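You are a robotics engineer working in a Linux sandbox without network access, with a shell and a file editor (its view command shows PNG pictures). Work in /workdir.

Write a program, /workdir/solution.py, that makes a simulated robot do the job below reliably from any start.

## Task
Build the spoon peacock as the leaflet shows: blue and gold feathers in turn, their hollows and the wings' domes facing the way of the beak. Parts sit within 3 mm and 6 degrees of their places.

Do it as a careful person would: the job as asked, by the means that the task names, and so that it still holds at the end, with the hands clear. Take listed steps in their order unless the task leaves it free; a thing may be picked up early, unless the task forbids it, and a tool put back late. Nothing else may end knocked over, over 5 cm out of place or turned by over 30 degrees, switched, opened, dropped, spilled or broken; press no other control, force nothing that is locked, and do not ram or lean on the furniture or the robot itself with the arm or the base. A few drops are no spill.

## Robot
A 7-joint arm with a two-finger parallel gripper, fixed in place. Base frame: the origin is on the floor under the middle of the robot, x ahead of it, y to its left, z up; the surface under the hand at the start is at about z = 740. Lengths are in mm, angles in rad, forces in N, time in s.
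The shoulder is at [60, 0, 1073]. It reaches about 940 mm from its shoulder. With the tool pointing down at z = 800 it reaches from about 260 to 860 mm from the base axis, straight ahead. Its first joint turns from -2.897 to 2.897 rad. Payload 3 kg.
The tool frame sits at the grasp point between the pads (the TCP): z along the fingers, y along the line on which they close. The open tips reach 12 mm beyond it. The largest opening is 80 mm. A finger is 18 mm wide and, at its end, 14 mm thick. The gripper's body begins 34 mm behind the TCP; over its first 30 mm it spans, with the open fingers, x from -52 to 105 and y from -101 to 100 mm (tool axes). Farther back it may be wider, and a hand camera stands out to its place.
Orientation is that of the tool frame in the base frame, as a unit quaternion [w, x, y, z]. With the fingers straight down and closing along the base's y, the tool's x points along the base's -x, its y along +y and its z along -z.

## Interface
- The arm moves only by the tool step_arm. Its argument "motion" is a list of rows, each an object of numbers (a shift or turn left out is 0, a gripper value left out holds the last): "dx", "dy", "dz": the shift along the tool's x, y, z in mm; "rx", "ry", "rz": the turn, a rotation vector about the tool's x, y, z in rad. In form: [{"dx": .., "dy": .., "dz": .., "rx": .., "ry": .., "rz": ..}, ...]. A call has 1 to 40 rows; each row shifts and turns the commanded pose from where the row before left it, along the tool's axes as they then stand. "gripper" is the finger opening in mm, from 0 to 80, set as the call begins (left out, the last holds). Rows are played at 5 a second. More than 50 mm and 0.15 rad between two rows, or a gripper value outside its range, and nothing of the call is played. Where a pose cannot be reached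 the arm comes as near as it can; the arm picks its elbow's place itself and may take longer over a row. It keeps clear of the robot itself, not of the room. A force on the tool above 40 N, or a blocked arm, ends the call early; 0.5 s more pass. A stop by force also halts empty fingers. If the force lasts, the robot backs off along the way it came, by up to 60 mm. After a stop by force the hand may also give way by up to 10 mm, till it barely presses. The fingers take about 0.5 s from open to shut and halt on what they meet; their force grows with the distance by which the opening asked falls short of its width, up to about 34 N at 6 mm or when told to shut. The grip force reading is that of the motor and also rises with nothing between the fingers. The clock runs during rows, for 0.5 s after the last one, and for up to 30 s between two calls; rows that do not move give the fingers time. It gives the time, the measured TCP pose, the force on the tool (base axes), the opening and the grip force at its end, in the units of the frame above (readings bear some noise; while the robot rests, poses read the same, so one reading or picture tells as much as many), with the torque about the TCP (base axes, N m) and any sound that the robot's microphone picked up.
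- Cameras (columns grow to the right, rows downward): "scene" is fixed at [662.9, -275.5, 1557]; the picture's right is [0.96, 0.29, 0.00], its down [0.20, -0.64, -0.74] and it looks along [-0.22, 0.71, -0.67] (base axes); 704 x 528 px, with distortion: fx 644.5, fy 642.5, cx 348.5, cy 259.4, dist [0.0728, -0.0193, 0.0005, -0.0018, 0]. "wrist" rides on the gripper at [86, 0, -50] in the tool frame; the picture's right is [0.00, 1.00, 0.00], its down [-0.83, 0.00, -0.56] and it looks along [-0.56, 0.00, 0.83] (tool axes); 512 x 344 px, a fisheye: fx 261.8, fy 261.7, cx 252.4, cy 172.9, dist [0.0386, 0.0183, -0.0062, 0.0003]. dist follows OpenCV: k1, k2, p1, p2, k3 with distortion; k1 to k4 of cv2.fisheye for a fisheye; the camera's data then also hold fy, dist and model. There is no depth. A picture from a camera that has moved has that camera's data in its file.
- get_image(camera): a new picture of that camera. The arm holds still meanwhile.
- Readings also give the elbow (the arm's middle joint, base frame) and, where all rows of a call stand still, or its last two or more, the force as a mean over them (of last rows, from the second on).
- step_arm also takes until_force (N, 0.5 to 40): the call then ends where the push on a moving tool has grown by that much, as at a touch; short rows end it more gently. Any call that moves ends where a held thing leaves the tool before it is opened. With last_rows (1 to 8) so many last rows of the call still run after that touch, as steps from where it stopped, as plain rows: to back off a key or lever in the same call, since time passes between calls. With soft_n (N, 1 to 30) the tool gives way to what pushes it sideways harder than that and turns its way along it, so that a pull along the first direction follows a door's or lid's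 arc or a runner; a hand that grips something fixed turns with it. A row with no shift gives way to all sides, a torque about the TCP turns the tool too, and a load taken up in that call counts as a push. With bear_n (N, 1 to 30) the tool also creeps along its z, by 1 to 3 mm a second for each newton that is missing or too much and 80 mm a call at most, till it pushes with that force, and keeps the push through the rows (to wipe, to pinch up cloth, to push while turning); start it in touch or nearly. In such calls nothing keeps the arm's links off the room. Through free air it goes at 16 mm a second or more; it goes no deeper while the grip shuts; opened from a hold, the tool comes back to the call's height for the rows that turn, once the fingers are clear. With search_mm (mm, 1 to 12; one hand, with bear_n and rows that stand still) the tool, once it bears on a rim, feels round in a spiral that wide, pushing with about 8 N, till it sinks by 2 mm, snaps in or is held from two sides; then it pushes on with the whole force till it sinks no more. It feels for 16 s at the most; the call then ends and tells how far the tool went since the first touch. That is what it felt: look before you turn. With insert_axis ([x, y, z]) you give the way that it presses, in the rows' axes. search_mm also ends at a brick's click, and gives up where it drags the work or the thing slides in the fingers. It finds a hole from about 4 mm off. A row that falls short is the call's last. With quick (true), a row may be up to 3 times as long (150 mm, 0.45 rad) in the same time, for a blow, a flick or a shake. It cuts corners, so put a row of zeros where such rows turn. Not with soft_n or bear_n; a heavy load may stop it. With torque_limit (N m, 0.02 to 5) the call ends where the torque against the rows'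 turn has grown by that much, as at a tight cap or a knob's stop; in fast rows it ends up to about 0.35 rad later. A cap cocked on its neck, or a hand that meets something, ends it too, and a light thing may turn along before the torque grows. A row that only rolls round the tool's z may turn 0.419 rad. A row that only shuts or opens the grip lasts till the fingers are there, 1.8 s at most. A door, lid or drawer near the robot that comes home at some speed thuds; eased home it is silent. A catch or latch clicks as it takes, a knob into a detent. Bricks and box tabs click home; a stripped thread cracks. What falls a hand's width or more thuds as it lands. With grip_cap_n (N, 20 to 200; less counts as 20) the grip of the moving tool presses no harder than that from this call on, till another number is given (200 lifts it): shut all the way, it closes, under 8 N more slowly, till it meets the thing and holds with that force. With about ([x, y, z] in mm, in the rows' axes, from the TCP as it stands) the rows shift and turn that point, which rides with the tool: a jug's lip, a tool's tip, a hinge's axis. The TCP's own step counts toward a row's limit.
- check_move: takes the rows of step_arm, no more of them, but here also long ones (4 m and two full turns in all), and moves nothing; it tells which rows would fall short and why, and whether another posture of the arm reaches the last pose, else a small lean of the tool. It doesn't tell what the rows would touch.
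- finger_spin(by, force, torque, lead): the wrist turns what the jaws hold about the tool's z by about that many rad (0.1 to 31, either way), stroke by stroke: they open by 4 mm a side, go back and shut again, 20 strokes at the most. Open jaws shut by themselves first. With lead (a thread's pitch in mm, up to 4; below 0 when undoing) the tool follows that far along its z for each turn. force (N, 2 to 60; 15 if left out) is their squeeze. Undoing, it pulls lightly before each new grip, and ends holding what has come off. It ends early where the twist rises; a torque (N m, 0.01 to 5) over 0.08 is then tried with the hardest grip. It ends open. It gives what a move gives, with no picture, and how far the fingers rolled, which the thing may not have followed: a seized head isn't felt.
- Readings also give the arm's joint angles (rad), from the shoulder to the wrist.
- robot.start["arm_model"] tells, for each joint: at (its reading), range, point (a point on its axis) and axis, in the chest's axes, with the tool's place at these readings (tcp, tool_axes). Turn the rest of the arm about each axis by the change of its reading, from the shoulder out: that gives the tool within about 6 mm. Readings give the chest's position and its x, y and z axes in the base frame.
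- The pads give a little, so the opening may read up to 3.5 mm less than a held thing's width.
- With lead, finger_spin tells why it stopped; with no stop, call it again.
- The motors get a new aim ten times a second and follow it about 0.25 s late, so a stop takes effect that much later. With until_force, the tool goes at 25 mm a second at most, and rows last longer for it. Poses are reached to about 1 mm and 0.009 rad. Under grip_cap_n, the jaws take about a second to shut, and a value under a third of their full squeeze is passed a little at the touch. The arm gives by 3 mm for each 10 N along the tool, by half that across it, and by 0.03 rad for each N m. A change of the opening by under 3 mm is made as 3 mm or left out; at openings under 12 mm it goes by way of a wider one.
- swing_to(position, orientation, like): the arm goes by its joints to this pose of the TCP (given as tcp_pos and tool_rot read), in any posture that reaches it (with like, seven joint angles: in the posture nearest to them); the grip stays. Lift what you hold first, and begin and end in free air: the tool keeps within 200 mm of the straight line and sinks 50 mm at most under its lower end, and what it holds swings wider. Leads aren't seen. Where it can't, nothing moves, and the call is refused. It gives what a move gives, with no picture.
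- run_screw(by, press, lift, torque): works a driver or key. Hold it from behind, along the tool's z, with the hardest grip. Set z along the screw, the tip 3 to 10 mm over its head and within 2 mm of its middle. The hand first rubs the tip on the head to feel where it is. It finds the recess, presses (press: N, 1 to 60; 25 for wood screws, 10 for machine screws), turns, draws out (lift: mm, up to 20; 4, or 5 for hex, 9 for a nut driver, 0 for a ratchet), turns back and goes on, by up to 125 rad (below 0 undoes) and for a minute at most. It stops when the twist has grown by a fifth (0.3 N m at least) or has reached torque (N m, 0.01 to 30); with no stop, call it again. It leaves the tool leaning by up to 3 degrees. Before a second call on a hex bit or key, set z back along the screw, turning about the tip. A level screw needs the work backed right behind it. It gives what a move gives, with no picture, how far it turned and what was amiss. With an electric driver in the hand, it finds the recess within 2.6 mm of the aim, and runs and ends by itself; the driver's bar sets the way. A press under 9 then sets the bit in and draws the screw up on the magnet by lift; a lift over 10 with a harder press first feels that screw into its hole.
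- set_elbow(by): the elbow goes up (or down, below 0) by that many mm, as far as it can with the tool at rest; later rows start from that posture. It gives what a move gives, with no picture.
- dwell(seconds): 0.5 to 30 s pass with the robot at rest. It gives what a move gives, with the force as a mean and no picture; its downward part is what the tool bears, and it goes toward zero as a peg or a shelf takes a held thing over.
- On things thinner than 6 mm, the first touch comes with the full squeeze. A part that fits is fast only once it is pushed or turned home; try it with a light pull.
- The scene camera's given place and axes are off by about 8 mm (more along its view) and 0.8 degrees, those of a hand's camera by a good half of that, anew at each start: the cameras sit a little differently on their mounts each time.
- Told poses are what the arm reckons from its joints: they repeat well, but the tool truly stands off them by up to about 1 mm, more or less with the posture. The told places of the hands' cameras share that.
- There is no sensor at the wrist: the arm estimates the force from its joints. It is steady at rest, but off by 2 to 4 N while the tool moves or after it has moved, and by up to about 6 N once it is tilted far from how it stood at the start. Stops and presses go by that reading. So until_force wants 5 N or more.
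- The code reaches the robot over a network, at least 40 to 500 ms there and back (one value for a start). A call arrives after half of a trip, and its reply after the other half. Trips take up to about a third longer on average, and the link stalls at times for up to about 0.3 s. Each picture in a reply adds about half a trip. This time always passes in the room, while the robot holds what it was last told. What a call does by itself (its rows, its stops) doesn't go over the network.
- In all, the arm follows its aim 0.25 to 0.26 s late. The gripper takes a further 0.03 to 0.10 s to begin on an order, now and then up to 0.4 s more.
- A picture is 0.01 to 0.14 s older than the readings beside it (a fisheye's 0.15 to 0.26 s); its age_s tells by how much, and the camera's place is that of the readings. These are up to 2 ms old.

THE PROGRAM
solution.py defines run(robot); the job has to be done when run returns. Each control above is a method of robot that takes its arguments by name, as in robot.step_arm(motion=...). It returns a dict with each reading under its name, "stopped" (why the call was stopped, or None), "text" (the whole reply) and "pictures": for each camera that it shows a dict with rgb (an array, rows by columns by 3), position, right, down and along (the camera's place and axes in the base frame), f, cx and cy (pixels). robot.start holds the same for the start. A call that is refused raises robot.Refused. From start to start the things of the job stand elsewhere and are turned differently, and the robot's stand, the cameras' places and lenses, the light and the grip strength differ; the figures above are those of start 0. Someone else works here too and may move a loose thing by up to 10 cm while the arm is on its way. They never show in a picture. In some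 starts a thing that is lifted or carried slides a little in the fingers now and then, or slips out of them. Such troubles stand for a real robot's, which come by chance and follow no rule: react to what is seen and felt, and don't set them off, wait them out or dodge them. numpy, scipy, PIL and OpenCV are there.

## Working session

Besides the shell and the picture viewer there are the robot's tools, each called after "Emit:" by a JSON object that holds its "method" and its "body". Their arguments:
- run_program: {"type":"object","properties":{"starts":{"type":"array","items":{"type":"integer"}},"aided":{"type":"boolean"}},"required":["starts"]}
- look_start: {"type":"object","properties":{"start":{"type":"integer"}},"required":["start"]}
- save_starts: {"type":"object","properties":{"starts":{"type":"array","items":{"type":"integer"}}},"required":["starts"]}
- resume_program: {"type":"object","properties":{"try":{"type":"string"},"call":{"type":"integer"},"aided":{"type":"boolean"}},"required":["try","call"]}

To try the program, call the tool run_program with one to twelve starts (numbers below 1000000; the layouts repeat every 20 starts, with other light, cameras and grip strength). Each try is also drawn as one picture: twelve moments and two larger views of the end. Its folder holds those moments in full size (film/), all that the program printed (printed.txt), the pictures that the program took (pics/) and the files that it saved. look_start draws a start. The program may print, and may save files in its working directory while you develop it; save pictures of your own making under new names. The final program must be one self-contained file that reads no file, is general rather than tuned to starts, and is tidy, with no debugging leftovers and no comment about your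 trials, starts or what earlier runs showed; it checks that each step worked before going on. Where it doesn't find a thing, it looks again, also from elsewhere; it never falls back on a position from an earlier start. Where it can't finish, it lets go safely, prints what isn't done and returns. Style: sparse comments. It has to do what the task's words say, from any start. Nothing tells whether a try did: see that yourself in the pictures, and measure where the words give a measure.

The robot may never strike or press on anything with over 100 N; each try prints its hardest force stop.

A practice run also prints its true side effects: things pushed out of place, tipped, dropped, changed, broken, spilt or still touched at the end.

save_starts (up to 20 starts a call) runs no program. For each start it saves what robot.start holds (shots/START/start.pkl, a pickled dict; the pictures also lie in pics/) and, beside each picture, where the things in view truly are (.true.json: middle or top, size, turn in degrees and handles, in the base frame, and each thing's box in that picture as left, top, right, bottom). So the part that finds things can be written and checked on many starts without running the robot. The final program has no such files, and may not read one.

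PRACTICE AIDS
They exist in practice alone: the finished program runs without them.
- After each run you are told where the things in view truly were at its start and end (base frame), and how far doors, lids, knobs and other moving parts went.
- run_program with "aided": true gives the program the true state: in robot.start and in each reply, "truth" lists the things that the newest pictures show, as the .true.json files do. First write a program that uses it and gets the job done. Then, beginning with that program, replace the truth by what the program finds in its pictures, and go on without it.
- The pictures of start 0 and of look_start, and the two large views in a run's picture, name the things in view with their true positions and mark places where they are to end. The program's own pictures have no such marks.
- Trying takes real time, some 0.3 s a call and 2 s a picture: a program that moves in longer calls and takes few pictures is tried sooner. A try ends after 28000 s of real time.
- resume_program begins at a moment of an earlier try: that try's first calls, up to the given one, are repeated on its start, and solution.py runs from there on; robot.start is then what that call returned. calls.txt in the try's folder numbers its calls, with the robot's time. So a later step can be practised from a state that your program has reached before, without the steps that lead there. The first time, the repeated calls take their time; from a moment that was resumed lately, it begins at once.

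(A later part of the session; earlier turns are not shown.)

```bash
cd /workdir; cat src/d_eye.py src/e_survey.py
```

```text
# ---------------------------------------------------------------- eye

DIRECTIONS = 8


def edge_kernels():
    v, u = np.mgrid[-4:5, -4:5]
    for angle in np.arange(DIRECTIONS) * np.pi / DIRECTIONS:
        across, along = u * np.cos(angle) + v * np.sin(angle), v * np.cos(angle) - u * np.sin(angle)
        kernel = across * np.exp(-across ** 2 / 1.3 - along ** 2 / 6)
        yield (kernel / (kernel * across).sum()).astype(np.float32)


def sample(image, pixels, method=cv2.INTER_LINEAR):
    grid = pixels.reshape(len(pixels), -1, 2).astype(np.float32)
    return cv2.remap(image, grid, None, method).reshape(pixels.shape[:-1] + image.shape[2:])


class Picture:
    """A picture of the wrist camera, with the tool's pose and opening at the time."""

    def __init__(self, data, tool, opening):
        self.lens, self.tool, self.opening = data, tool, opening
        self.rgb = data["rgb"].astype(np.float32)
        self.size = np.array(self.rgb.shape[1::-1])
        smooth = cv2.GaussianBlur(self.rgb, (0, 0), 0.6)
        self.gradient = cv2.Sobel(smooth, -1, 1, 0) / 8, cv2.Sobel(smooth, -1, 0, 1) / 8
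        power = np.array([cv2.transform(cv2.filter2D(self.rgb, -1, k) ** 2, np.ones((1, 3))) for k in edge_kernels()])
        self.noise = np.sqrt(np.quantile(power[:, ::4, ::4], 0.35))
        crosswise = np.roll(power, DIRECTIONS // 2, 0)
        peak = np.array([cv2.dilate(layer, np.ones((3, 3))) for layer in power])
        self.edgeness = power / (peak + crosswise + (3 * self.noise + 1) ** 2)

    def project(self, points):
        """Pixels of points in the camera's frame."""
        lens, radius = self.lens, np.hypot(points[..., 0], points[..., 1]) + 1e-9
        theta = np.minimum(np.arctan2(radius, points[..., 2]), 1.5)
        scale = theta * np.polyval(np.r_[lens["dist"][::-1], 1], theta ** 2) / radius
        return points[..., :2] * scale[..., None] * (lens["f"], lens["fy"]) + (lens["cx"], lens["cy"])

    def inside(self, pixels):
        return ((pixels > 5) & (pixels < self.size - 6)).all(-1)

    def snap(self, pixels, normals, reach):
        """Offset along each normal to the nearest strong edge, and how far to trust it."""
        offsets = np.arange(-reach - 0.5, reach + 0.6, 0.5)
        tangents = normals[:, ::-1] * (1, -1)
        grid = (pixels[:, None, None] + offsets[:, None, None] * normals[:, None, None]
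                + np.array([-1.2, 0, 1.2])[:, None] * tangents[:, None, None])
        slope = sum(sample(g, grid, cv2.INTER_CUBIC).mean(2) * n[:, None, None] for g, n in zip(self.gradient, normals.T))
        slope = np.linalg.norm(slope, axis=2)
        a, b, c = slope[:, :-2], slope[:, 1:-1], slope[:, 2:]
        merit = ((b >= a) & (b > c)) * np.sqrt(b) * np.exp(-(offsets[1:-1] / reach) ** 2)
        best = np.arange(len(pixels)), merit.argmax(1)
        a, b, c = a[best], b[best], c[best]
        offset = offsets[1:-1][best[1]] + np.clip(0.25 * (a - c) / np.minimum(a - 2 * b + c, -1e-6), -0.5, 0.5)
        return offset, (merit[best] > 0) * b ** 4 / (b ** 4 + (3 * self.noise + 1) ** 4)


class Sighting:
    """The edge points of a thing that should show in a picture."""

    def __init__(self, eye, picture, thing, spacing=2.0):
        self.picture, self.thing = picture, thing
        pose, shape = eye.seen_pose(picture, thing), thing.shape
        shown = shape.outline(inv(pose)[:3, 3])
        points = apply(pose, shape.points[shown])
        pixels = picture.project(points)
        along = picture.project(points + 0.1 * shape.tangents[shown] @ pose[:3, :3].T) - pixels
        length = 10 * np.linalg.norm(along, axis=1) * shape.lengths[shown] * picture.inside(pixels)
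        count = np.diff(np.cumsum(length) // spacing, prepend=0)
        keep = np.flatnonzero(count)
        keep = keep[~eye.hidden(picture, points[keep], thing)]
        self.local, self.weights = shape.points[shown[keep]], np.minimum(count[keep], 3)
        self.normals = unit(along[keep, ::-1] * (1, -1))
        bulge = points[keep] + 0.1 * (shape.left + shape.right)[shown[keep]] @ pose[:3, :3].T
        self.outward = np.sign(((picture.project(bulge) - pixels[keep]) * self.normals).sum(1))
        self.direction = (np.arctan2(*self.normals.T[::-1]) / np.pi * DIRECTIONS).round().astype(int) % DIRECTIONS
        self.move(pose)

    def move(self, pose):
        self.points = apply(pose, self.local)
        self.pixels = self.picture.project(self.points)

    def jacobian(self, pivot):
        """Pixel motion for each unit of a twist in the pivot frame."""
        axes = pivot[:3, :3].T
        swing = np.radians(1) * np.cross(axes, (self.points - pivot[:3, 3])[:, None])
        motion = np.concatenate([np.broadcast_to(axes, swing.shape), swing], 1)
        return (self.picture.project(self.points[:, None] + 0.01 * motion) - self.pixels[:, None]) / 0.01

    def support(self, pixels):
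        u, v = np.moveaxis(np.clip(pixels + 0.5, 0, self.picture.size - 1).astype(int), -1, 0)
        return self.picture.edgeness[self.direction, v, u] @ self.weights


class Eye:
    """Fits the poses of things to the edges in pictures."""

    def __init__(self, robot, arm, room):
        self.robot, self.arm, self.room = robot, arm, room
        data = robot.start["pictures"]["wrist"]
        axes = Rotation.from_matrix(np.c_[data["right"], data["down"], data["along"]]).as_matrix()
        self.mount = inv(arm.pose) @ frame(axes, data["position"])
        self.doubt = 1.0
        self.finger = Shape([box(12, y, z) for y, z in
                             (((0.5, 18), (-9, 15)), ((3, 24), (-17, -8)), ((8, 31), (-36, -15)))], 3, 50)

    def look(self):
        return Picture(self.robot.get_image(camera="wrist")["pictures"]["wrist"], self.arm.pose, self.arm.opening)

    def seen_pose(self, picture, thing):
        """Pose of a thing in the frame of the camera when it took the picture."""
        return inv((self.arm.pose if thing.rides(self.arm) else picture.tool) @ self.mount) @ thing.pose

    def screens(self, picture, things):
        fingers = [(self.finger, inv(self.mount) @ rz(a) @ shift(y=picture.opening / 2)) for a in (0, 180)]
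        return fingers + [(t.shape, self.seen_pose(picture, t)) for t in things]

    def hidden(self, picture, points, but=None):
        hidden = np.zeros(len(points), bool)
        for shape, pose in self.screens(picture, [t for t in self.room.things if t is not but]):
            hidden |= shape.hides(apply(inv(pose), points), inv(pose)[:3, 3])
        return hidden

    def cover(self, picture, things):
        """Mask of the pixels that the things and the fingers take up."""
        mask = np.zeros(picture.rgb.shape[:2], np.uint8)
        for shape, pose in self.screens(picture, things):
            points = apply(pose, shape.points)
            for index in range(len(shape.faces)):
                ahead = points[(shape.owner == index) & (points[:, 2] > 0)]
                if len(ahead):
                    cv2.fillConvexPoly(mask, cv2.convexHull(picture.project(ahead).round().astype(np.int32)), 1)
        return cv2.dilate(mask, np.ones((5, 5)))

    def score(self, pictures, things):
        """The share of the expected edges that the pictures show."""
        sightings = [Sighting(self, p, t) for p in pictures for t in things]
        return sum(s.support(s.pixels) for s in sightings) / (sum(s.weights.sum() for s in sightings) + 10)

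    def tint(self, pictures, point, channels):
        """How strongly the pictures show a colour at the point."""
        around = np.mgrid[-1:2, -1:2].reshape(2, -1).T
        tints = [np.log(sample(p.rgb, p.project(apply(inv(p.tool @ self.mount), point)) + around) + 8) @ channels
                 for p in pictures]
        return np.quantile(tints, 0.7)

    def search(self, pictures, thing, slack, pivot=EYE):
        """Tries many poses within the slack (a twist's spread about the pivot) and takes the best."""
        sightings = [Sighting(self, p, thing, 3.0) for p in pictures]
        total = sum(s.weights.sum() for s in sightings) + 10
        jacobians = [s.jacobian(self.seen_pose(s.picture, thing) @ pivot) * np.array(slack)[:, None] for s in sightings]
        random, elite = np.random.default_rng(0), np.zeros((1, 6))
        for count, spread in ((2500, 1.0), (1200, 0.4), (800, 0.2), (500, 0.1), (400, 0.04)):
            tries = elite[random.integers(len(elite), size=count)] + spread * random.normal(size=(count, 6))
            tries = np.vstack([elite, tries * np.sign(slack)])
            merit = sum(s.support(s.pixels + np.tensordot(tries, j, (1, 1))) for s, j in zip(sightings, jacobians))
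            elite = tries[np.argsort(0.006 * (tries ** 2).sum(1) - merit / total)[:count // 60]]
        thing.local = thing.local @ pivot @ twist(elite[0] * slack) @ inv(pivot)

    def fit(self, pictures, slacks, search=True, mount_slack=0.0, reach=2.5):
        """Fits things, each within its (slack, pivot); with mount_slack also the camera's mount.

        Blur makes outlines swell or shrink. For a held thing that is fitted too, lest it be taken for distance.
        """
        things = list(slacks)
        before = [t.local @ slacks[t][1] for t in things] + [self.mount] + [p.tool @ self.mount for p in pictures]
        if search:
            for thing in things:
                self.search(pictures, thing, *slacks[thing])
        spread = np.concatenate([slacks[t][0] for t in things] + [np.repeat([4, 0.5], 3) * mount_slack]
                                + [np.repeat([0.15, 0.06], 3)] * len(pictures) + [[0.6]])
        stiffness = 1 / np.maximum(spread, 1e-4) ** 2
        wobble = np.zeros((len(pictures), 6))
        for reach in np.geomspace(reach, 1.5, 4 if reach < 3 else 7):
            now = [t.local @ slacks[t][1] for t in things] + [self.mount]
            drift = np.concatenate([untwist(inv(a) @ b) for a, b in zip(before, now)] + list(wobble) + [[0]])
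            rows, offsets, trusts = [np.zeros((0, len(spread)))], [[]], [[]]
            for (k, picture), thing in itertools.product(enumerate(pictures), things):
                s = Sighting(self, picture, thing)
                if not len(s.pixels):
                    continue
                fixed = not thing.rides(self.arm)
                s.move(twist(-wobble[k] * fixed) @ self.seen_pose(picture, thing))
                columns = np.zeros((len(s.pixels), len(before), 6, 2))
                for i, other in enumerate(things):
                    if thing.rides(other):
                        columns[:, i] = s.jacobian(self.seen_pose(picture, other) @ slacks[other][1])
                columns[:, len(things)] = -s.jacobian(EYE)
                columns[:, len(things) + 1 + k] = columns[:, len(things)] * fixed
                offset, trust = picture.snap(s.pixels, s.normals, reach)
                columns = (columns * s.normals[:, None, None]).sum(3).reshape(len(offset), -1)
                rows.append(np.c_[columns, s.outward * (not fixed)])
                offsets.append(offset)
                trusts.append(trust * s.weights)
            rows, offsets, trusts = map(np.concatenate, (rows, offsets, trusts))
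            step = np.zeros(len(spread))
            for _ in range(4):
                weighted = rows.T * trusts / (1 + ((offsets - rows @ step) / (0.5 * reach)) ** 2) ** 2
                step = np.linalg.solve(weighted @ rows + np.diag(stiffness), weighted @ offsets - stiffness * drift)
            step = step[:-1].reshape(-1, 6)
            for thing, x in zip(things, step):
                thing.local = thing.local @ slacks[thing][1] @ twist(x) @ inv(slacks[thing][1])
            self.mount = self.mount @ twist(step[len(things)])
            wobble += step[len(things) + 1:]
        return [self.score(pictures, [t]) for t in things]


# ---------------------------------------------------------------- finding things on the table

def level(reach, angle, sag=0.0):
    """Slack of a thing that stands on the table."""
    return (reach, reach, sag, sag / 5, sag / 5, angle), EYE


class Finder:
    """Lays pictures onto a level plane and matches templates there."""

    def __init__(self, eye, centre):
        self.eye, self.centre = eye, np.array(centre[:2])

    def plane(self, pictures, height, cell, feature):
        """A feature of the log colours over the plane, as the mean of the pictures that show each place."""
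        steps = np.arange(-720, 721, cell)
        x, y = np.meshgrid(self.centre[0] + steps, self.centre[1] + steps)
        grid = np.dstack([x, y, np.full(x.shape, self.eye.room.table + height)])
        middle = np.linalg.norm(grid[..., :2] - self.centre, axis=2) < 300
        total, weight = np.zeros(x.shape), np.zeros(x.shape)
        for picture in pictures:
            points = apply(inv(picture.tool @ self.eye.mount), grid)
            pixels = picture.project(points)
            colours = np.log(sample(cv2.GaussianBlur(picture.rgb, (0, 0), cell / 4), pixels) + 8)
            free = sample(self.eye.cover(picture, self.eye.room.things), pixels, cv2.INTER_NEAREST) == 0
            free &= picture.inside(pixels)
            if (free & middle).any():
                share = free / (points ** 2).sum(2) ** 2
                total += share * feature(colours, colours[free & middle])
                weight += share
        return grid, (total / np.maximum(weight, 1e-20)).astype(np.float32)

    @staticmethod
    def match(grid, feature, templates, count):
        """The best places for the templates: merit, place and which template."""
        best, which = np.full(feature.shape, -np.inf), np.zeros(feature.shape, int)
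        for index, template in enumerate(templates):
            answer = cv2.filter2D(feature, -1, template.astype(np.float32))
            which[answer > best], best = index, np.maximum(best, answer)
        for _ in range(count):
            at = np.unravel_index(best.argmax(), best.shape)
            yield best[at], grid[at], which[at]
            best[np.linalg.norm(grid - grid[at], axis=2) < 50] = -np.inf

    def flat(self, grid, feature, inside, around, yaws, count):
        ring = around & ~inside
        template, middle = inside / inside.sum() - 0.6 * ring / ring.sum(), (len(inside) - 1) / 2
        turned = (cv2.warpAffine(template, cv2.getRotationMatrix2D((middle, middle), -yaw, 1), template.shape)
                  for yaw in yaws)
        return [(merit, shift(*place[:2], self.eye.room.table) @ rz(yaws[index]))
                for merit, place, index in self.match(grid, feature, turned, count)]

    def boards(self, pictures, thing):
        """Likely poses of a wooden board, by its warm colour."""
        def warmth(colours, usual):
            return np.clip((colours @ (1, 0, -1) - np.quantile(usual @ (1, 0, -1), 0.3)) / 0.3 - 0.6, 0, 1)

        width, depth, height = thing.shape.corners[:8].max(0)
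        x, y = np.abs(np.meshgrid(*[np.arange(-190, 191, 5)] * 2))
        found = self.flat(*self.plane(pictures, height, 5, warmth), (x < width) & (y < depth),
                          (x < width + 30) & (y < depth + 30), np.arange(0, 180, 3.0), 2)
        turns = (0, 90, 180, 270) if width - depth < 10 else (0, 180)
        return [(merit, pose @ rz(angle)) for merit, pose in found for angle in turns]

    def sheet(self, pictures):
        """The likeliest pose of the leaflet: white on its face, and not white beside it."""
        x, y = np.reshape(np.meshgrid((-245, -195, -100, 0, 100, 195, 245), (-25, 12, 70, 150, 280)), (2, -1))
        probes = np.c_[x, np.where(y > 0, y / 2, y), np.maximum(y, 0) * 0.866]
        signs = np.where((abs(x) < 210) & (y > 0), 1, -1)
        maps = []
        for picture in pictures:
            light = cv2.morphologyEx(cv2.blur(picture.rgb.min(2), (3, 3)), cv2.MORPH_CLOSE, np.ones((9, 9)))
            white = np.clip(4 * np.log((light + 1) / (1.6 * np.quantile(light, 0.4) + 1)), -1, 1).astype(np.float32)
            maps.append(cv2.GaussianBlur(white * (self.eye.cover(picture, self.eye.room.things) == 0), (0, 0), 2))
        random, elite = np.random.default_rng(0), np.array([[*1.3 * self.centre, bearing(self.centre) - 90]])
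        for count, spread in ((12000, 200), (3000, 50), (1500, 20), (1000, 8), (1000, 3)):
            tries = elite[random.integers(len(elite), size=count)] + random.normal(size=(count, 3)) * (spread, spread, spread / 8)
            turns = Rotation.from_euler("z", tries[:, 2:], degrees=True).as_matrix()
            points = probes @ turns.transpose(0, 2, 1) + (tries * (1, 1, 0) + (0, 0, self.eye.room.table))[:, None]
            merit = sum(sample(white, p.project(apply(inv(p.tool @ self.eye.mount), points))) @ signs
                        for p, white in zip(pictures, maps))
            elite = tries[np.argsort(-merit)[:count // 100]]
        return [(1, shift(x, y, self.eye.room.table) @ rz(yaw)) for x, y, yaw in elite[:3]]

    @staticmethod
    def odd(colours, window):
        return colours - cv2.medianBlur((colours * 45).astype(np.uint8), window) / 45

    def specks(self, pictures):
        """Places of small golden spots on the table."""
        def gold(colours, _):
            return np.clip(self.odd(colours, 17) @ (0.7, 0.3, -1), 0, 0.5)

        radius = np.hypot(*np.mgrid[-12:13, -12:13])
        template = (radius < 2.5) / (radius < 2.5).sum() - 3 * (radius > 5) / (radius > 5).sum()
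        found = list(self.match(*self.plane(pictures, 4, 2.5, gold), [template], 4))
        return [place for merit, place, _ in found if merit > 0.4 * found[0][0]]

    def oddness(self, pictures, grid, height, cell, window):
        """How much each place just above the table or a board differs from its surroundings."""
        total, weight = np.zeros(grid.shape[:2]), np.zeros(grid.shape[:2])
        for picture in pictures:
            points = apply(inv(picture.tool @ self.eye.mount), grid + (0, 0, height))
            pixels = picture.project(points)
            colours = np.log(sample(cv2.GaussianBlur(picture.rgb, (0, 0), cell / 4), pixels) + 8)
            shown = picture.inside(pixels)
            shown[shown] = ~self.eye.hidden(picture, points[shown])
            for ground in np.unique(grid[..., 2]):
                free = cv2.erode((shown & (grid[..., 2] == ground)).astype(np.float32), np.ones((5, 5)))
                blurred = [cv2.blur(layer, (window, window)) for layer in (colours * free[..., None], free + 1e-6)]
                odd = self.odd(np.where(free[..., None], colours, blurred[0] / blurred[1][..., None]), window)
                share = free / (points ** 2).sum(2)
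                total += share * np.hypot(odd.mean(2) / 0.35, (odd[..., 0] - odd[..., 2]) / 0.25).clip(0, 1) ** 2
                weight += share
        return (total / np.maximum(weight, 1e-20)).astype(np.float32)

    def strays(self, pictures, thing, rests, spot, reach, cell):
        """Likely poses of a small thing that lies within reach of the spot, in one of its resting poses."""
        poses, templates, half = [], [], int(85 / cell)
        for rest, yaw in itertools.product(rests, np.arange(0, 360, 6)):
            points = apply(rz(yaw) @ rest, thing.shape.points)
            middle = (points.min(0) + points.max(0)) / 2
            mask = np.zeros((2 * half + 1,) * 2, np.uint8)
            for index in range(len(thing.shape.faces)):
                corners = ((points - middle)[thing.shape.owner == index, :2] / cell + half) * 8
                cv2.fillConvexPoly(mask, cv2.convexHull(corners.astype(np.int32)), 255, cv2.LINE_AA, 3)
            core = cv2.GaussianBlur(mask / 255, (0, 0), 0.7) ** 2
            halo = cv2.GaussianBlur(mask / 255, (0, 0), 9 / cell) * (cv2.dilate(mask, np.ones((5, 5))) == 0)
            poses.append(shift(*-middle) @ rz(yaw) @ rest)
            templates.append(core / core.sum() - halo / halo.sum())
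        steps = np.arange(-reach - 90, reach + 90, cell)
        grid = np.dstack(np.meshgrid(spot[0] + steps, spot[1] + steps, [0.0]))
        grid[..., 2] = self.eye.room.ground(grid)
        height = np.ptp(apply(rests[0], thing.shape.corners)[:, 2]) / 2
        feature = self.oddness(pictures, grid, height, cell, 2 * int(55 / cell) + 1)
        found = []
        for k in range(0, len(poses), 60):
            found += [(merit, shift(*place) @ poses[k + index])
                      for merit, place, index in self.match(grid, feature, templates[k:k + 60], 6)
                      if np.abs(place - spot)[:2].max() < reach]
        return sorted(found, key=lambda item: -item[0])
```

```bash
cd /workdir; cat src/f_parts.py src/g_job.py
```

```text
# ---------------------------------------------------------------- the kit

X, Y = EYE[:2, :3]

# How parts lie when they do not stand in a place.
RESTS = {
    "fan": [rx(-90)], "feather": [rx(-90), rx(90)], "tube": [rx(-90), EYE], "wing": [rx(-90), rx(90)], "crest": [rx(-90)],
    "neck": [ry(87.5) @ rz(-4.6), ry(-87.5) @ rz(4.6)],
    "body": [ry(80) @ rz(16), ry(-80) @ rz(-16), ry(68) @ rz(-35), ry(-68) @ rz(35), rx(-48), rx(48), rx(-125), rx(185)],
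}

# Where lying parts can be pinched: the point, the closing line, the width and how far the fingers may pass the point.
PINCHES = {
    "fan": [((0, 0, -18), X, 14.6, 6)],
    "feather": [((0, 0, 74), X, 6, 4), ((0, 0, 109), X, 28.4, 6)],
    "tube": [((0, 0, 27), X, 11.7, 5)],
    "body": [((0, -21.9, 65), X, 12.6, 5), ((0, -21.9, 65), Y, 6.9, 5), ((0, 0, 36.2), X, 46.5, 10)],
    "wing": [((0, 0, 49), X, 36.6, 6), ((0, 0, 12), X, 8, 4)],
    "neck": [((0, -4, 99), Y, 6.9, 5), ((0, 0, 10), Y, 2, 4), ((0, 4.3, 57), Y, 3.6, 4)],
    "crest": [((0, 0, 46), X, 27, 4), ((0, 0, 19), X, 8, 4)],
}

# Coloured spots of the parts, and the channels by which their colour is told.
GOLD, BLUE, TEAL = (1, 0, -1), (-1, 0, 1), (-1, 1, 0)
TINTS = {"fan": ((0, 0, 25), GOLD), "gold feather": ((0, 3, 112), GOLD), "blue feather": ((0, 3, 112), BLUE),
         "tube": ((0, 0, 17), GOLD), "neck": ((0, -18, 80), GOLD), "crest": ((0, 0, 48), TEAL)}

# How far beside its place a part is aimed, try after try.
ASIDE = (0, 0), (0, 0), (0, 1), (0, -1), (1.3, 0), (-1.3, 0)


class Place:
    """Where a part goes in along its -z: how deep, how far past home to aim, how far it is left to drop."""

    def __init__(self, owner, local, depth, push=1, drop=0):
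        self.owner, self.local, self.depth, self.push, self.drop = owner, local, depth, push, drop
        self.key = owner, local.tobytes()

    @property
    def pose(self):
        return self.local if self.owner is None else self.owner.pose @ self.local

    def turned(self, angle):
        return Place(self.owner, self.local @ rz(angle), self.depth, self.push, self.drop)


class Grip:
    """The tool's pose on a part, the part's width there and the opening to come with."""

    def __init__(self, pose, width, opening, cost=0.0, thin=False):
        self.pose, self.width, self.opening, self.cost, self.thin = pose, width, opening, cost, thin


def make_grips(kind):
    def fanned(point, yaws, leans, width, opening, liked=0, tilt=0):
        return [Grip(shift(*point) @ rx(tilt) @ hand((0, 0, 0), yaw, lean), width, opening, abs(lean - liked) / 40)
                for yaw in yaws for lean in leans]

    return {
        "plinth": fanned((0, -16, 68), (90, -90), (0,), 30, 50),
        "fan": fanned((0, 0, 30), (0, 180), (0, -15, 15, -30, -45, -58), 7.6, 24),
        "feather": fanned((0, 2.65, 116), (0, 180), (0, -15, 15, -30), 6.7, 26, tilt=1.7),
        "tube": fanned((0, 0, 33), (-90, -70, -110, -50, -130), (20, 10, 30), 11.4, 24, 20),
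        "body": fanned((0, -21.9, 66), (-90,), (15, 25, 5), 12.5, 26, 15),
        "wing": fanned((0, -1, 60), (-90,), (30, 40), 34.6, 41, 30) + fanned((0, -1, 62.5), (-90,), (22,), 34, 41, 30)
        + fanned((0, -3.7, 60), (0, 180), (0,), 8.5, 24),
        "neck": fanned((0, -4, 100), (-90,), (30, 20, 40), 12.5, 26, 30)
        + fanned((0, -4, 100), (-90, 90), (0,), 12.5, 26, 30),
        "crest": fanned((0, 0, 31), (0, 180), (0, -15, 15), 2.4, 16),
    }[kind]


class Part(Thing):
    """A part of the peacock. While it stands in a place, rest is how it was last known to sit there.

    While it is held, trust is by how much a fit has to be better before it is believed to have slid.
    """

    def __init__(self, name, shapes, home, seat, lean):
        self.kind = name.split()[-1]
        super().__init__(name, shapes[self.kind])
        self.home, self.seat, self.grips = home, seat, make_grips(self.kind)
        self.tip = np.array([0, 0, self.shape.corners[:, 2].min()])
        self.tang = None if self.kind in ("fan", "tube", "body") else shapes["tang"]
        self.pivot = shift(*self.tip) @ shift(z=8)
        self.play = {"fan": 0.25, "tube": 0.4, "body": 0.7}.get(self.kind, 1.7)
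        self.place = self.rest = self.goal = self.down = None
        self.unsure = self.fallen = False
        self.trust, self.misses = 0.0, Counter()
        if home:
            self.stand(home, rx(lean))

    def stand(self, place, lean=EYE):
        self.place, self.parent = place, place.owner
        self.local = self.rest = place.local @ self.pivot @ lean @ inv(self.pivot)
        self.grips = make_grips(self.kind)

    def lie(self, room):
        """Notes that the part lies loose, and works out the grips that its bed allows."""
        self.rest_on(None)
        self.place, self.grips = None, make_grips(self.kind)
        for rank, (point, axis, width, depth) in enumerate(PINCHES[self.kind]):
            point, closing = apply(self.pose, point), self.pose[:3, :3] @ axis
            if abs(closing[2]) > 0.6:
                continue
            down = unit(closing * closing[2] - (0, 0, 1))
            beside = point + np.outer(np.linspace(-1, 1, 9), closing) * (width / 2 + 20)
            ground = room.ground(beside)
            room_below = (beside[:, 2] - np.where(ground < point[2], ground, room.table)).min() / -down[2] - 1
            corner = frame(np.c_[np.cross(closing, down), closing, down], point + down * min(depth, room_below))
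            for flip, lean in itertools.product((0, 180), (0, 25, 38, 46)):
                pose = corner @ rz(flip) @ ry(lean) @ shift(9.5 * np.sign(lean), 0, -12)
                x, y, z = apply(inv(pose) @ self.pose, self.shape.points).T
                y = y[(np.abs(x) < 9.5) & (z < 13.5)]
                if len(y) and width - 3 < np.ptp(y) < width + 1:
                    pose, opening = pose @ shift(y=(y.min() + y.max()) / 2), min(width + 13, 79)
                    if room.clearance([pose], opening, apply(self.pose, self.shape.skin))[0] > 0.3:
                        self.grips.append(Grip(inv(self.pose) @ pose, np.ptp(y), opening, rank / 2, room_below < 2))

    def offset(self, place):
        """Where the part is, as a twist from its home in that place."""
        return untwist(inv(place.pose @ self.pivot) @ self.pose @ self.pivot)


def make_parts(shapes, block, rack, plinth):
    """The parts in the leaflet's order."""
    def part(name, home, seat, lean=0.0):
        parts.append(Part(name, shapes, home, seat, lean))
        return parts[-1]

    parts = []
    fan = part("fan", Place(block, shift(45, 70, 50), 28, 1, 17), Place(plinth, shift(0, 38, 68), 28, 12))
    for colour, y, slots in (("gold", -40, zip((-50, 0, 50), (-36, 0, 36))),
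                             ("blue", 40, zip((-75, -25, 25, 75), (-54, -18, 18, 54)))):
        for x, angle in slots:
            part(f"{colour} feather", Place(rack, shift(x, y, 4), 16), Place(fan, ry(angle) @ shift(z=34), 20), -3.15)
    for x, side in ((20, -1), (70, 1)):
        part("tube", Place(block, shift(x, 5, 20), 1), Place(plinth, shift(12 * side, -16, 28), 52, 0, 36))
    body = part("body", Place(block, shift(-65, 50, 20), 10), Place(plinth, shift(0, -16, 62), 18, 3))
    for x, side in ((-20, 1), (-75, -1)):
        part("wing", Place(block, shift(x, -70, 4), 16),
             Place(body, shift(28.3 * side, 12.1, 62.5) @ ry(45 * side) @ shift(z=-17), 17), 2.5)
    neck = part("neck", None, Place(body, shift(0, -21.9, 53), 17, 3))
    part("crest", Place(block, shift(30, -70, 4), 16), Place(neck, shift(0, -4, 87), 15, 2), 1.5)
    return parts


# ---------------------------------------------------------------- the job

TABLE = 740.0


class Job:
    def __init__(self, robot):
        shapes = make_shapes()
        self.room = Room(TABLE)
        self.arm = Arm(robot, self.room)
        self.eye = Eye(robot, self.arm, self.room)
        self.block, self.rack, self.plinth, self.leaflet = (
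            Thing(name, shapes[name]) for name in ("block", "rack", "plinth", "leaflet"))
        self.parts = make_parts(shapes, self.block, self.rack, self.plinth)
        self.neck = self.parts[-2]
        self.stale, self.surveys, self.random = True, 0, np.random.default_rng(0)
        slots = [(self.block, 80, -70)] + [(p.place.owner, *p.place.local[:2, 3]) for p in self.parts
                                          if p.kind in ("feather", "wing", "crest")]
        self.slots = [Place(owner, shift(x, y, 4) @ rz(angle), 16, 1, 4) for owner, x, y in slots for angle in (0, 180)]
        camera = robot.start["pictures"]["scene"]
        ahead = camera["position"] + camera["along"] * (TABLE - camera["position"][2]) / camera["along"][2]
        self.finder = Finder(self.eye, 620 * unit(ahead[:2]))

    def group(self, thing):
        return [thing] + [p for p in self.parts if p is not thing and p.rides(thing)]

    def slack(self, thing, scale=1.0):
        if thing is self.leaflet:
            return np.multiply((8, 3, 1, 0.5, 0.2, 1.2), scale), EYE
        if thing.parent is self.arm:
            return np.multiply((0.6, 0.5, 0.6, 1.2, 0.6, 0.7), scale), inv(thing.local)
        if isinstance(thing, Part) and thing.place:
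            return np.multiply((0.25, 0.25, 0.3) + (thing.play,) * 3, scale), thing.pivot
        if isinstance(thing, Part):
            pivot = shift(*apply(thing.pose, thing.shape.middle)) @ rz(bearing(thing.pose[:, 2]))
            return np.multiply((1.5, 1.5, 0.2, 1.5, 0.25, 1.5), scale), inv(thing.pose) @ pivot
        return level(2 * scale, scale, 0.3)

    # ------------------------------------------------------------ looking

    def usable(self, poses, gap=25, spare=0.15):
        """Which of the poses the arm reaches with room to spare."""
        poses = np.array(poses)
        q, room = self.arm.chain.postures(poses)
        cloud, balls = self.room.cloud(self.arm.carried()), self.arm.chain.balls(q)
        outside = np.linalg.norm((poses @ (114, 0, -80, 1))[:, :2], axis=1) > 200
        return outside & (room > spare) & (self.room.clearance(poses, self.arm.opening, cloud, balls, self.arm.load()) > gap)

    def view(self, point, distance, yaw, lean):
        """The tool's pose for a look at the point; at yaw 0 the camera is on the robot's side."""
        tool = hand((0, 0, 0), bearing(point) + 180 + yaw, lean)
        camera = tool @ self.eye.mount
        return shift(*(point - camera[:3, 3] - distance * camera[:3, 2])) @ tool

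    def look_at(self, point, distance, angles, gap=25):
        pictures = []
        for yaw, lean in angles:
            poses = [self.view(point, distance + more, yaw * share, lean + back)
                     for share in (1, 0.5) for more in (0, 40, 80, 140) for back in (0, 15, 30)]
            for pose in list(itertools.compress(poses, self.usable(poses, gap)))[::3]:
                try:
                    self.arm.travel(pose)
                except NoWay:
                    continue
                pictures.append(self.eye.look())
                break
        return pictures

    def sweep(self, rings):
        arm, pictures = self.arm, []
        arm.go(raised(arm.aim, max(0, TABLE + 400 - arm.aim[2, 3])))
        way = np.sign(bearing(self.finder.centre) - bearing(arm.aim[:2, 3])) or 1
        for reach, lean, angles in rings:
            for angle in angles:
                arm.travel(rz(bearing(self.finder.centre) + way * angle) @ hand((reach, 0, TABLE + 400), 180, lean))
                pictures.append(self.eye.look())
            way = -way
        return pictures

    def choose(self, pictures, thing, candidates, scale=3):
        """Takes the candidate pose whose edges show best."""
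        group, results = self.group(thing), []
        self.room.things += group
        for merit, thing.pose in candidates:
            if merit > 0.7 * candidates[0][0]:
                self.eye.fit(pictures, {thing: self.slack(thing, scale)})
                results.append((merit + np.mean([self.eye.score(pictures, [t]) for t in group]), thing.pose))
        thing.pose = max(results, key=lambda result: result[0])[1]

    def survey(self):
        """Finds the boards and the leaflet."""
        self.surveys += 1
        aside = (0, 8, -8)[self.surveys % 3 - 1]
        rings = (520, -24, np.add((-45, -15, 15, 45), aside)), (700, -10, np.add((-32, 0, 32), aside))
        pictures, known = self.sweep(rings), self.room.things[:]
        self.room.things[:] = self.arm.carried()
        boards = [self.block, self.rack, self.plinth]
        for k, board in enumerate(boards):
            self.choose(pictures, board, self.finder.boards(pictures, board))
            self.eye.fit(pictures, {b: self.slack(b, 3) for b in boards[:k + 1]}, False, self.eye.doubt, 5)
        self.choose(pictures, self.leaflet, self.finder.sheet(pictures), 2)
        if known:
            self.room.things[:] = [t for t in self.room.things if t in known or not isinstance(t, Part)]
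        return pictures

    def calibrate(self):
        """Finds how the camera sits on the hand, from close looks at the block and the plinth."""
        pictures, slacks = [], {}
        for board in (self.block, self.plinth):
            pictures += self.look_at(apply(board.pose, (0, 0, 45)), 215, ((-60, 0), (0, -30), (80, 0), (0, 10)))
            slacks[board] = self.slack(board, 2)
        self.eye.fit(pictures, slacks, False, 1.0, 10)
        slacks.update({p: self.slack(p) for p in self.parts if p.parent is self.block})
        if min(self.eye.fit(pictures, slacks, False, 1.0)[:2]) < 0.5:
            raise Moved("the boards are not where they seemed to be")
        self.eye.doubt = 0.0

    def refit(self, pictures, thing, scale=1.0, slacks=()):
        """Fits a thing, and what bears it, where it was last seen."""
        stack = thing.stack()
        for part in stack[1:]:
            part.local = part.rest
        scores = self.eye.fit(pictures, {**{t: self.slack(t, scale) for t in stack}, **dict(slacks)})
        if max(scores[0] - 0.05, self.eye.score(pictures, stack)) < (0.25 if isinstance(stack[0], Part) else 0.35):
            raise Moved(f"the {stack[0].name} is not where it was")
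        return scores[len(stack) - 1]

    def study(self, thing):
        """Measures a standing thing and what it stands on, from two sides. Returns how well it showed."""
        middle = apply(thing.pose, (thing.shape.corners.min(0) + thing.shape.corners.max(0)) / 2)
        pictures = self.look_at(middle, 185, ((-40, 0), (40, 10)))
        if thing.parent is None:
            return self.refit(pictures, thing, 1.5)
        places = [thing.place]
        if thing.fallen and thing.kind in ("feather", "wing"):
            edge_on = (bearing(thing.pose[:, 0]) - bearing(middle) + 90) % 180 - 90
            pictures += self.look_at(middle, 160, ((edge_on, 0), (edge_on - 180 * np.sign(edge_on), 0)))
            places.append(thing.place.turned(180))
        spread, pivot = self.slack(thing, 1.3)
        spread[2], results = 2, []
        for place, height in itertools.product(places, np.arange(0, thing.place.depth, 7)):
            thing.stand(place, shift(z=height))
            score = self.refit(pictures, thing, 1, {thing: (spread, pivot)})
            results.append((score - 0.06 * np.sign(height), place, thing.local))
        score, thing.place, thing.rest = max(results, key=lambda result: result[0])
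        thing.local = thing.rest
        return score

    def find_standing(self, part, reach):
        """Looks whether the part stands in a place that is within reach of where it was last seen."""
        last = part.pose
        for place in [part.seat] + self.perches(part):
            offset = part.offset(place)
            near = min(np.hypot(*offset[:2]), np.linalg.norm((last - place.pose)[:2, 3])) < reach
            if near and np.linalg.norm(offset[3:]) < 20 + reach:
                part.stand(place)
                self.room.things.append(part)
                if self.study(part) > 0.4:
                    return True
                self.room.things.remove(part)
                part.parent, part.local, part.place = None, last, None
        return False

    def find_lying(self, part, spot):
        """The best match for the part in close looks at a spot: its merit and pose."""
        spot = np.r_[spot[:2], self.room.ground(spot[None])]
        pictures = self.look_at(spot, 200, ((0, -30), (65, -5), (-65, -5)))
        results = [(0.0, part.pose)]
        found = self.finder.strays(pictures, part, RESTS[part.kind], spot, 70, 1.5) if len(pictures) > 1 else []
        for merit, pose in found[:8]:
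            if merit > 0.6 * found[0][0]:
                part.pose = self.room.settled(part.shape, pose, 36)
                self.eye.fit(pictures, {part: self.slack(part, 3)})
                part.pose = self.room.settled(part.shape, part.pose, 12)
                spread, pivot = self.slack(part)
                for propped in (0, 1):
                    score = self.eye.fit(pictures, {part: (spread + propped * np.array((0, 0, 1.5, 1.5, 1.5, 0)), pivot)})[0]
                    results.append((score + merit / 2 - 0.06 * propped - 0.3 * self.off_colour(pictures, part), part.pose))
        return max(results, key=lambda result: result[0])

    def off_colour(self, pictures, part):
        point, channels = TINTS.get(part.name, (None, None))
        return point is not None and self.eye.tint(pictures, apply(part.pose, point), channels) < 0.45

    def spots(self, part, pictures):
        """Spots that are worth a closer look: around where the part was last seen, or anywhere in the pictures."""
        def marked(pictures, centre, reach):
            spots = []
            for _, pose in self.finder.strays(pictures, part, RESTS[part.kind][:2], centre, reach, 2.5):
                spot = apply(pose, part.shape.middle)
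                if all(np.linalg.norm(spot - other) > 50 for other in spots):
                    spots.append(spot)
            return spots

        last = apply(part.pose, part.shape.middle)
        if TABLE < last[2] < TABLE + 60:
            yield last
        if pictures:
            yield from self.finder.specks(pictures) if part is self.neck else []
            yield from marked(pictures, np.r_[self.finder.centre, 0], 600)[:6]
        else:
            last[2] = TABLE
            yield from marked(self.look_at(last, 330, ((0, -30), (65, -10), (-65, -10))), last, 260)[:3]

    def find(self, part, pictures):
        if self.find_standing(part, 25):
            return
        last, results = part.pose, [(0.0, EYE)]
        for spot in self.spots(part, pictures):
            results.append(self.find_lying(part, spot))
            part.pose = last
            if results[-1][0] > (0.66 if part.name in TINTS else 0.75):
                break
        merit, pose = max(results, key=lambda result: result[0])
        if merit > 0.58:
            part.pose, part.fallen = pose, True
            part.lie(self.room)
            self.room.things.append(part)
        elif not (pictures and self.find_standing(part, 160)):
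            raise Moved(f"the {part.name} was not found")

    def take_stock(self):
        """Finds whatever is not known to be where it was."""
        pictures = []
        if self.stale:
            pictures = self.survey()
            if self.eye.doubt:
                self.calibrate()
        for part in self.parts:
            if part not in self.room.things:
                self.find(part, pictures)
        self.stale = False
```

```bash
cd /workdir; cat src/h_plan.py
```

```text
    # ------------------------------------------------------------ planning

    def rate(self, thing, pose, lift, grips):
        """How well each grip suits the thing at this pose, from which it leaves by lift; 0 if not at all."""
        goals = np.array([[pose @ g.pose, pose @ g.pose @ shift(z=-45), shift(*lift) @ pose @ g.pose] for g in grips])
        cloud = self.room.cloud(self.group(thing))
        cloud = cloud[np.linalg.norm(cloud - pose[:3, 3], axis=1) < 480]
        merits = np.zeros(len(grips))
        gaps = [self.room.clearance(poses, g.opening, cloud).min() for poses, g in zip(goals, grips)]
        clear = np.flatnonzero(np.array(gaps) > 0.3)
        if len(clear):
            q, room = self.arm.chain.postures(goals[clear].reshape(-1, 4, 4))
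            balls = self.arm.chain.balls(q[::3])
            whole = np.ptp(q[:, 6].reshape(-1, 3), axis=1) < 1.5
            for k, spare, arm in zip(clear, room.reshape(-1, 3).min(1) * whole, balls):
                if spare > 0.08 and self.room.clearance(goals[k, :1], grips[k].opening, cloud, arm[None])[0] > 0.3:
                    merits[k] = min(spare / 0.5, 1) * (0.5 + min(gaps[k] / 16, 0.5)) / (1 + 0.5 * grips[k].cost)
        return merits

    def rate_at(self, part, place=None):
        """Ratings of the part's grips where it is, or at a place; to put it in, its tip has to be in sight."""
        pose = part.pose if place is None else place.pose @ shift(z=place.drop)
        sights = np.array([unit(apply(inv(grip.pose @ self.eye.mount), part.tip)) for grip in part.grips])
        steep = np.array([grip.pose[2, 2] < 0.1 for grip in part.grips])
        fit = steep & (np.abs(sights[:, 1]) < 0.54) | (place is None or not place.depth)
        place = place or part.place
        lift = (place.pose @ shift(z=place.depth + 26) - pose)[:3, 3] if place and place.depth else (0, 0, 25)
        merits = np.zeros(len(fit))
        if fit.any():
            merits[fit] = self.rate(part, pose, lift, list(itertools.compress(part.grips, fit)))
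        return merits

    def outside(self, spots):
        """How far the spots are outside of the stretch of table that the boards and the leaflet span."""
        corners = [apply(t.pose, t.shape.corners) for t in (self.block, self.rack, self.plinth)]
        corners.append(apply(self.leaflet.pose, [(-210, 0, 0), (210, 0, 0)]))
        planes = ConvexHull(np.vstack(corners)[:, :2]).equations
        return (spots[..., :2] @ planes[:, :2].T + planes[:, 2]).max(-1)

    def free_spots(self, skip, reach):
        """Points among the things on the table that have nothing within reach."""
        spots = np.mgrid[-400:401:20, -500:501:20].reshape(2, -1).T + self.plinth.pose[:2, 3]
        gaps = cKDTree(self.room.cloud(skip)[:, :2]).query(spots)[0]
        return spots[(self.outside(spots) < -20) & (gaps > reach)]

    def plan(self, part, failures=0):
        """The grip and the next place for a part: its seat, else a perch or a bed from which it gets there.

        After a slide or misses, other places are preferred. Returns None if no grip suits.
        """
        held = self.arm.held is part
        here = np.eye(len(part.grips))[-1] if held else self.rate_at(part)
        here *= self.random.uniform(0.4, 1, len(here)) ** min(failures, 3)
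        onward = self.rate_at(part, part.seat)

        def option(merits, place):
            tried = held and place.key == part.goal.key
            doubtful = not part.trust and place is part.seat and part.kind not in ("fan", "body")
            shunned = held and (doubtful or tried and failures % 3 == 2)
            return here * merits * (0.001 if shunned else 1 + tried), place

        options = [option(onward, part.seat)]
        for places in (self.perches, self.beds):
            if max(merits.max() for merits, _ in options) < 0.08 * here.max():
                stages = [(self.rate_at(part, place), place) for place in places(part)]
                stages = [(merits * 0.7 * np.sqrt((merits * onward).max()), place) for merits, place in stages]
                onward = np.max([merits for merits, _ in stages] + [onward], axis=0)
                options += [option(*stage) for stage in stages]
        merits, place = max(options, key=lambda option: option[0].max())
        return (part.grips[merits.argmax()], place) if merits.any() else None

    def perches(self, part):
        """Free places in the holders where the part can stand."""
        if part.kind in ("fan", "tube", "body"):
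            return [part.home.turned(angle) for angle in range(0, 360, 45 if part.kind == "tube" else 180)]
        taken = [p.pose[:3, 3] for p in self.parts if p is not part]
        return [slot for slot in self.slots if np.linalg.norm(taken - slot.pose[:3, 3], axis=1).min() > 15]

    def beds(self, part):
        """Places on the boards and the table where the part could lie as it does now, or as the hand allows."""
        if part.place:
            return []
        spots = self.free_spots([part], 35)
        spots = spots[np.argsort(np.abs(np.linalg.norm(spots, axis=1) - 560))]
        chosen = [self.rack.pose[:2, 3], apply(self.block.pose, (0, -33, 0))[:2], apply(self.block.pose, (-15, 35, 0))[:2]]
        for spot in spots:
            if len(chosen) < 10 and np.linalg.norm(chosen - spot, axis=1).min() > 55:
                chosen.append(spot)
        up = -part.local[2, :3] if self.arm.held is part else part.pose[2, :3]
        rest = max(RESTS[part.kind], key=lambda rest: rest[2, :3] @ up)
        rest = rest if rest[2, :3] @ up > 0.55 else EYE
        points = apply(rest, part.shape.skin)
        rest = shift(*-(points.min(0) + points.max(0))[:2] / 2, 3 - points[:, 2].min()) @ rest
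        cloud, places = cKDTree(self.room.cloud([part])), []
        for spot, angle in itertools.product(chosen, np.arange(0, 360, 45) + bearing(self.block.pose[:, 0])):
            pose = shift(*spot, self.room.ground(np.array([[*spot, 0]]))[0]) @ rz(angle) @ rest
            points = apply(pose, part.shape.skin)
            if np.ptp(self.room.ground(points)) == 0 and cloud.query(points + (0, 0, 10))[0].min() > 10:
                places.append(Place(None, pose, 0))
        return places

    def raking(self, part):
        """A pose in which the shut fingers bear on a lying part, and a move that draws it into the open."""
        start = part.pose
        points = apply(start, part.shape.skin)
        heights = points[:, 2] - 0.2 * np.linalg.norm(points - points.mean(0), axis=1)
        spot = np.r_[points[heights > heights.max() - 2.5, :2].mean(0), points[heights.argmax(), 2]]
        cloud = self.room.cloud([part])
        cloud = cKDTree(cloud[cloud[:, 2] > points[:, 2].min() + 3])
        options = []
        for distance, angle in itertools.product((35, 70, 120), np.arange(0, 360, 30) + self.random.uniform(0, 30)):
            move = rz(angle)[:3, 0] * distance
            if self.outside(spot + move) < max(self.outside(spot) - 10, 0):
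                gap = cloud.query(points + np.linspace(0.3, 1, 12)[:, None, None] * move)[0].min()
                part.pose = self.room.settled(part.shape, shift(*move) @ start, 10)
                part.lie(self.room)
                ease = np.sort(self.rate_at(part))[-4:].mean() + distance / 4000
                options.append((ease * np.clip(gap / 8, 0.1, 1) ** 2, move))
        part.pose = start
        part.lie(self.room)
        grips = [Grip(inv(start) @ hand(spot, yaw, lean) @ shift(-9.5 * np.sign(lean), 0, -12), 0, 0, abs(lean) / 40)
                 for yaw in range(0, 360, 20) for lean in (0, 25, 45, 60, -25)]
        for _, move in sorted(options, key=lambda option: -option[0]):
            merits = self.rate(part, start, move, grips) * self.rate(part, start, move / 2, grips)
            if merits.any():
                return start @ grips[merits.argmax()].pose, move
        raise Trouble(f"the {part.name} lies out of the hand's reach")

    def foresee(self, part, margin=0):
        """Ratings of the part's grips where it waits and at its seat, once the parts before it are in.

        The first also hold if the plinth should creep nearer by the margin.
        """
        earlier = self.parts[:self.parts.index(part)]
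        states = [(thing, thing.parent, thing.local) for thing in earlier + [self.plinth]]
        for other in earlier:
            other.parent, other.local = other.seat.owner, other.seat.local
        here, there = self.rate_at(part), self.rate_at(part, part.seat)
        self.plinth.pose = shift(*margin * unit((part.pose - self.plinth.pose)[:2, 3])) @ self.plinth.pose
        here = np.minimum(here, self.rate_at(part))
        for thing, parent, local in states:
            thing.parent, thing.local = parent, local
        return here, there

    def suits(self, part, least, margin):
        here, there = self.foresee(part, margin)
        if part.place:
            return (here * there).max() > least or min(here.max(), there.max()) > 2 * least
        return there.max() > least and self.rate_at(part).any()

    def order_feathers(self):
        """Those nearest the plinth go first, and the seats that would overhang the rack are filled last."""
        toward = unit((self.rack.pose - self.plinth.pose)[:3, 3])
        for run in (slice(1, 4), slice(4, 8)):
            seats = sorted((p.seat for p in self.parts[run]),
                           key=lambda seat: 3 * abs(seat.local[0, 2]) + 0.5 * self.plinth.pose[:3, :3] @ seat.local[:3, 2] @ toward)
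            self.parts[run] = sorted(self.parts[run], key=lambda p: np.linalg.norm((p.pose - self.plinth.pose)[:2, 3]))
            for part, seat in zip(self.parts[run], seats):
                part.seat = seat

    def plinth_way(self, goal):
        """A grip and poses that take the plinth to the goal, just above the table."""
        plinth, start = self.plinth, self.plinth.pose
        cloud = self.room.cloud([plinth])
        low = cloud[(cloud[:, 2] < TABLE + 45) & (np.linalg.norm(cloud - start[:3, 3], axis=1) < 450)]
        ends = shift(*(goal - start)[:3, 3]) @ start, shift(*(start - goal)[:3, 3]) @ goal
        for via in (goal,) + ends:
            way = [start] + line(start, via, 8, 4) + line(via, goal, 8, 4)
            gaps = [np.linalg.norm(np.maximum(np.abs(apply(inv(pose), low)[:, :2]) - (70, 55), 0), axis=1).min()
                    for pose in way]
            if min(gaps) < min(6, gaps[0] - 0.3) or gaps[-1] < 10:
                continue
            for grip in make_grips("plinth"):
                poses = np.array(way[::3] + [goal]) @ grip.pose
                q, room = self.arm.chain.postures(poses)
                if (room.min() > 0.15 and np.abs(np.diff(q[:, 6])).max() < 1
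                        and self.room.clearance(poses, grip.opening, cloud).min() > 5):
                    return grip, way

    def plinth_plan(self):
        """A grip and a way to where the plinth faces the robot with room for the hand; None if it is there."""
        plinth, start = self.plinth, self.plinth.pose
        options = [(0.0, start)] if unit(start[:2, 1]) @ unit(start[:2, 3]) > 0.8 else []
        for spot, angle in itertools.product([start[:2, 3], *self.free_spots([plinth], 66)], (-8, 8, -24, 24)):
            reach = np.linalg.norm(spot)
            cost = np.linalg.norm(spot - start[:2, 3]) + abs(angle + 3) + 2 * max(0, abs(reach - 620) - 70)
            options.append((cost, shift(*spot, start[2, 3]) @ rz(bearing(spot) - 90 + angle)))
        options = [goal for _, goal in sorted(options, key=lambda option: option[0])[:160]]
        checks = self.parts[::-1]
        for demands, goal in itertools.product(((0.22, 25), (0.1, 15), (0.03, 6)), options):
            way = None if goal is start else self.plinth_way(goal)
            if way or goal is start:
                plinth.pose = goal
                self.order_feathers()
                hindrance = next((part for part in checks if not self.suits(part, *demands)), None)
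                plinth.pose = start
                if hindrance is None:
                    return way
                checks.sort(key=lambda part: part is not hindrance)
        raise Trouble("there is no room for the peacock")

    def access(self, part):
        """How well a lying part can be gripped when its turn comes, by its best few grips."""
        return np.sort(self.foresee(part, 20)[0])[-4:].mean()

    def parking(self, part):
        """A grip, and a bed where the part can still be reached when its turn comes."""
        start, here, options = part.pose, self.rate_at(part), []
        for bed in self.beds(part):
            merits = here * self.rate_at(part, bed)
            if merits.any():
                part.pose = raised(bed.pose, -3)
                options.append((merits * (self.access(part) ** 2 + 0.02 * self.rate_at(part).mean()), bed))
                part.pose = start
        merits, bed = max(options, key=lambda option: option[0].max(), default=(here * 0, None))
        if not merits.any():
            raise Trouble(f"there is no place to lay the {part.name} aside")
        return part.grips[merits.argmax()], bed
```

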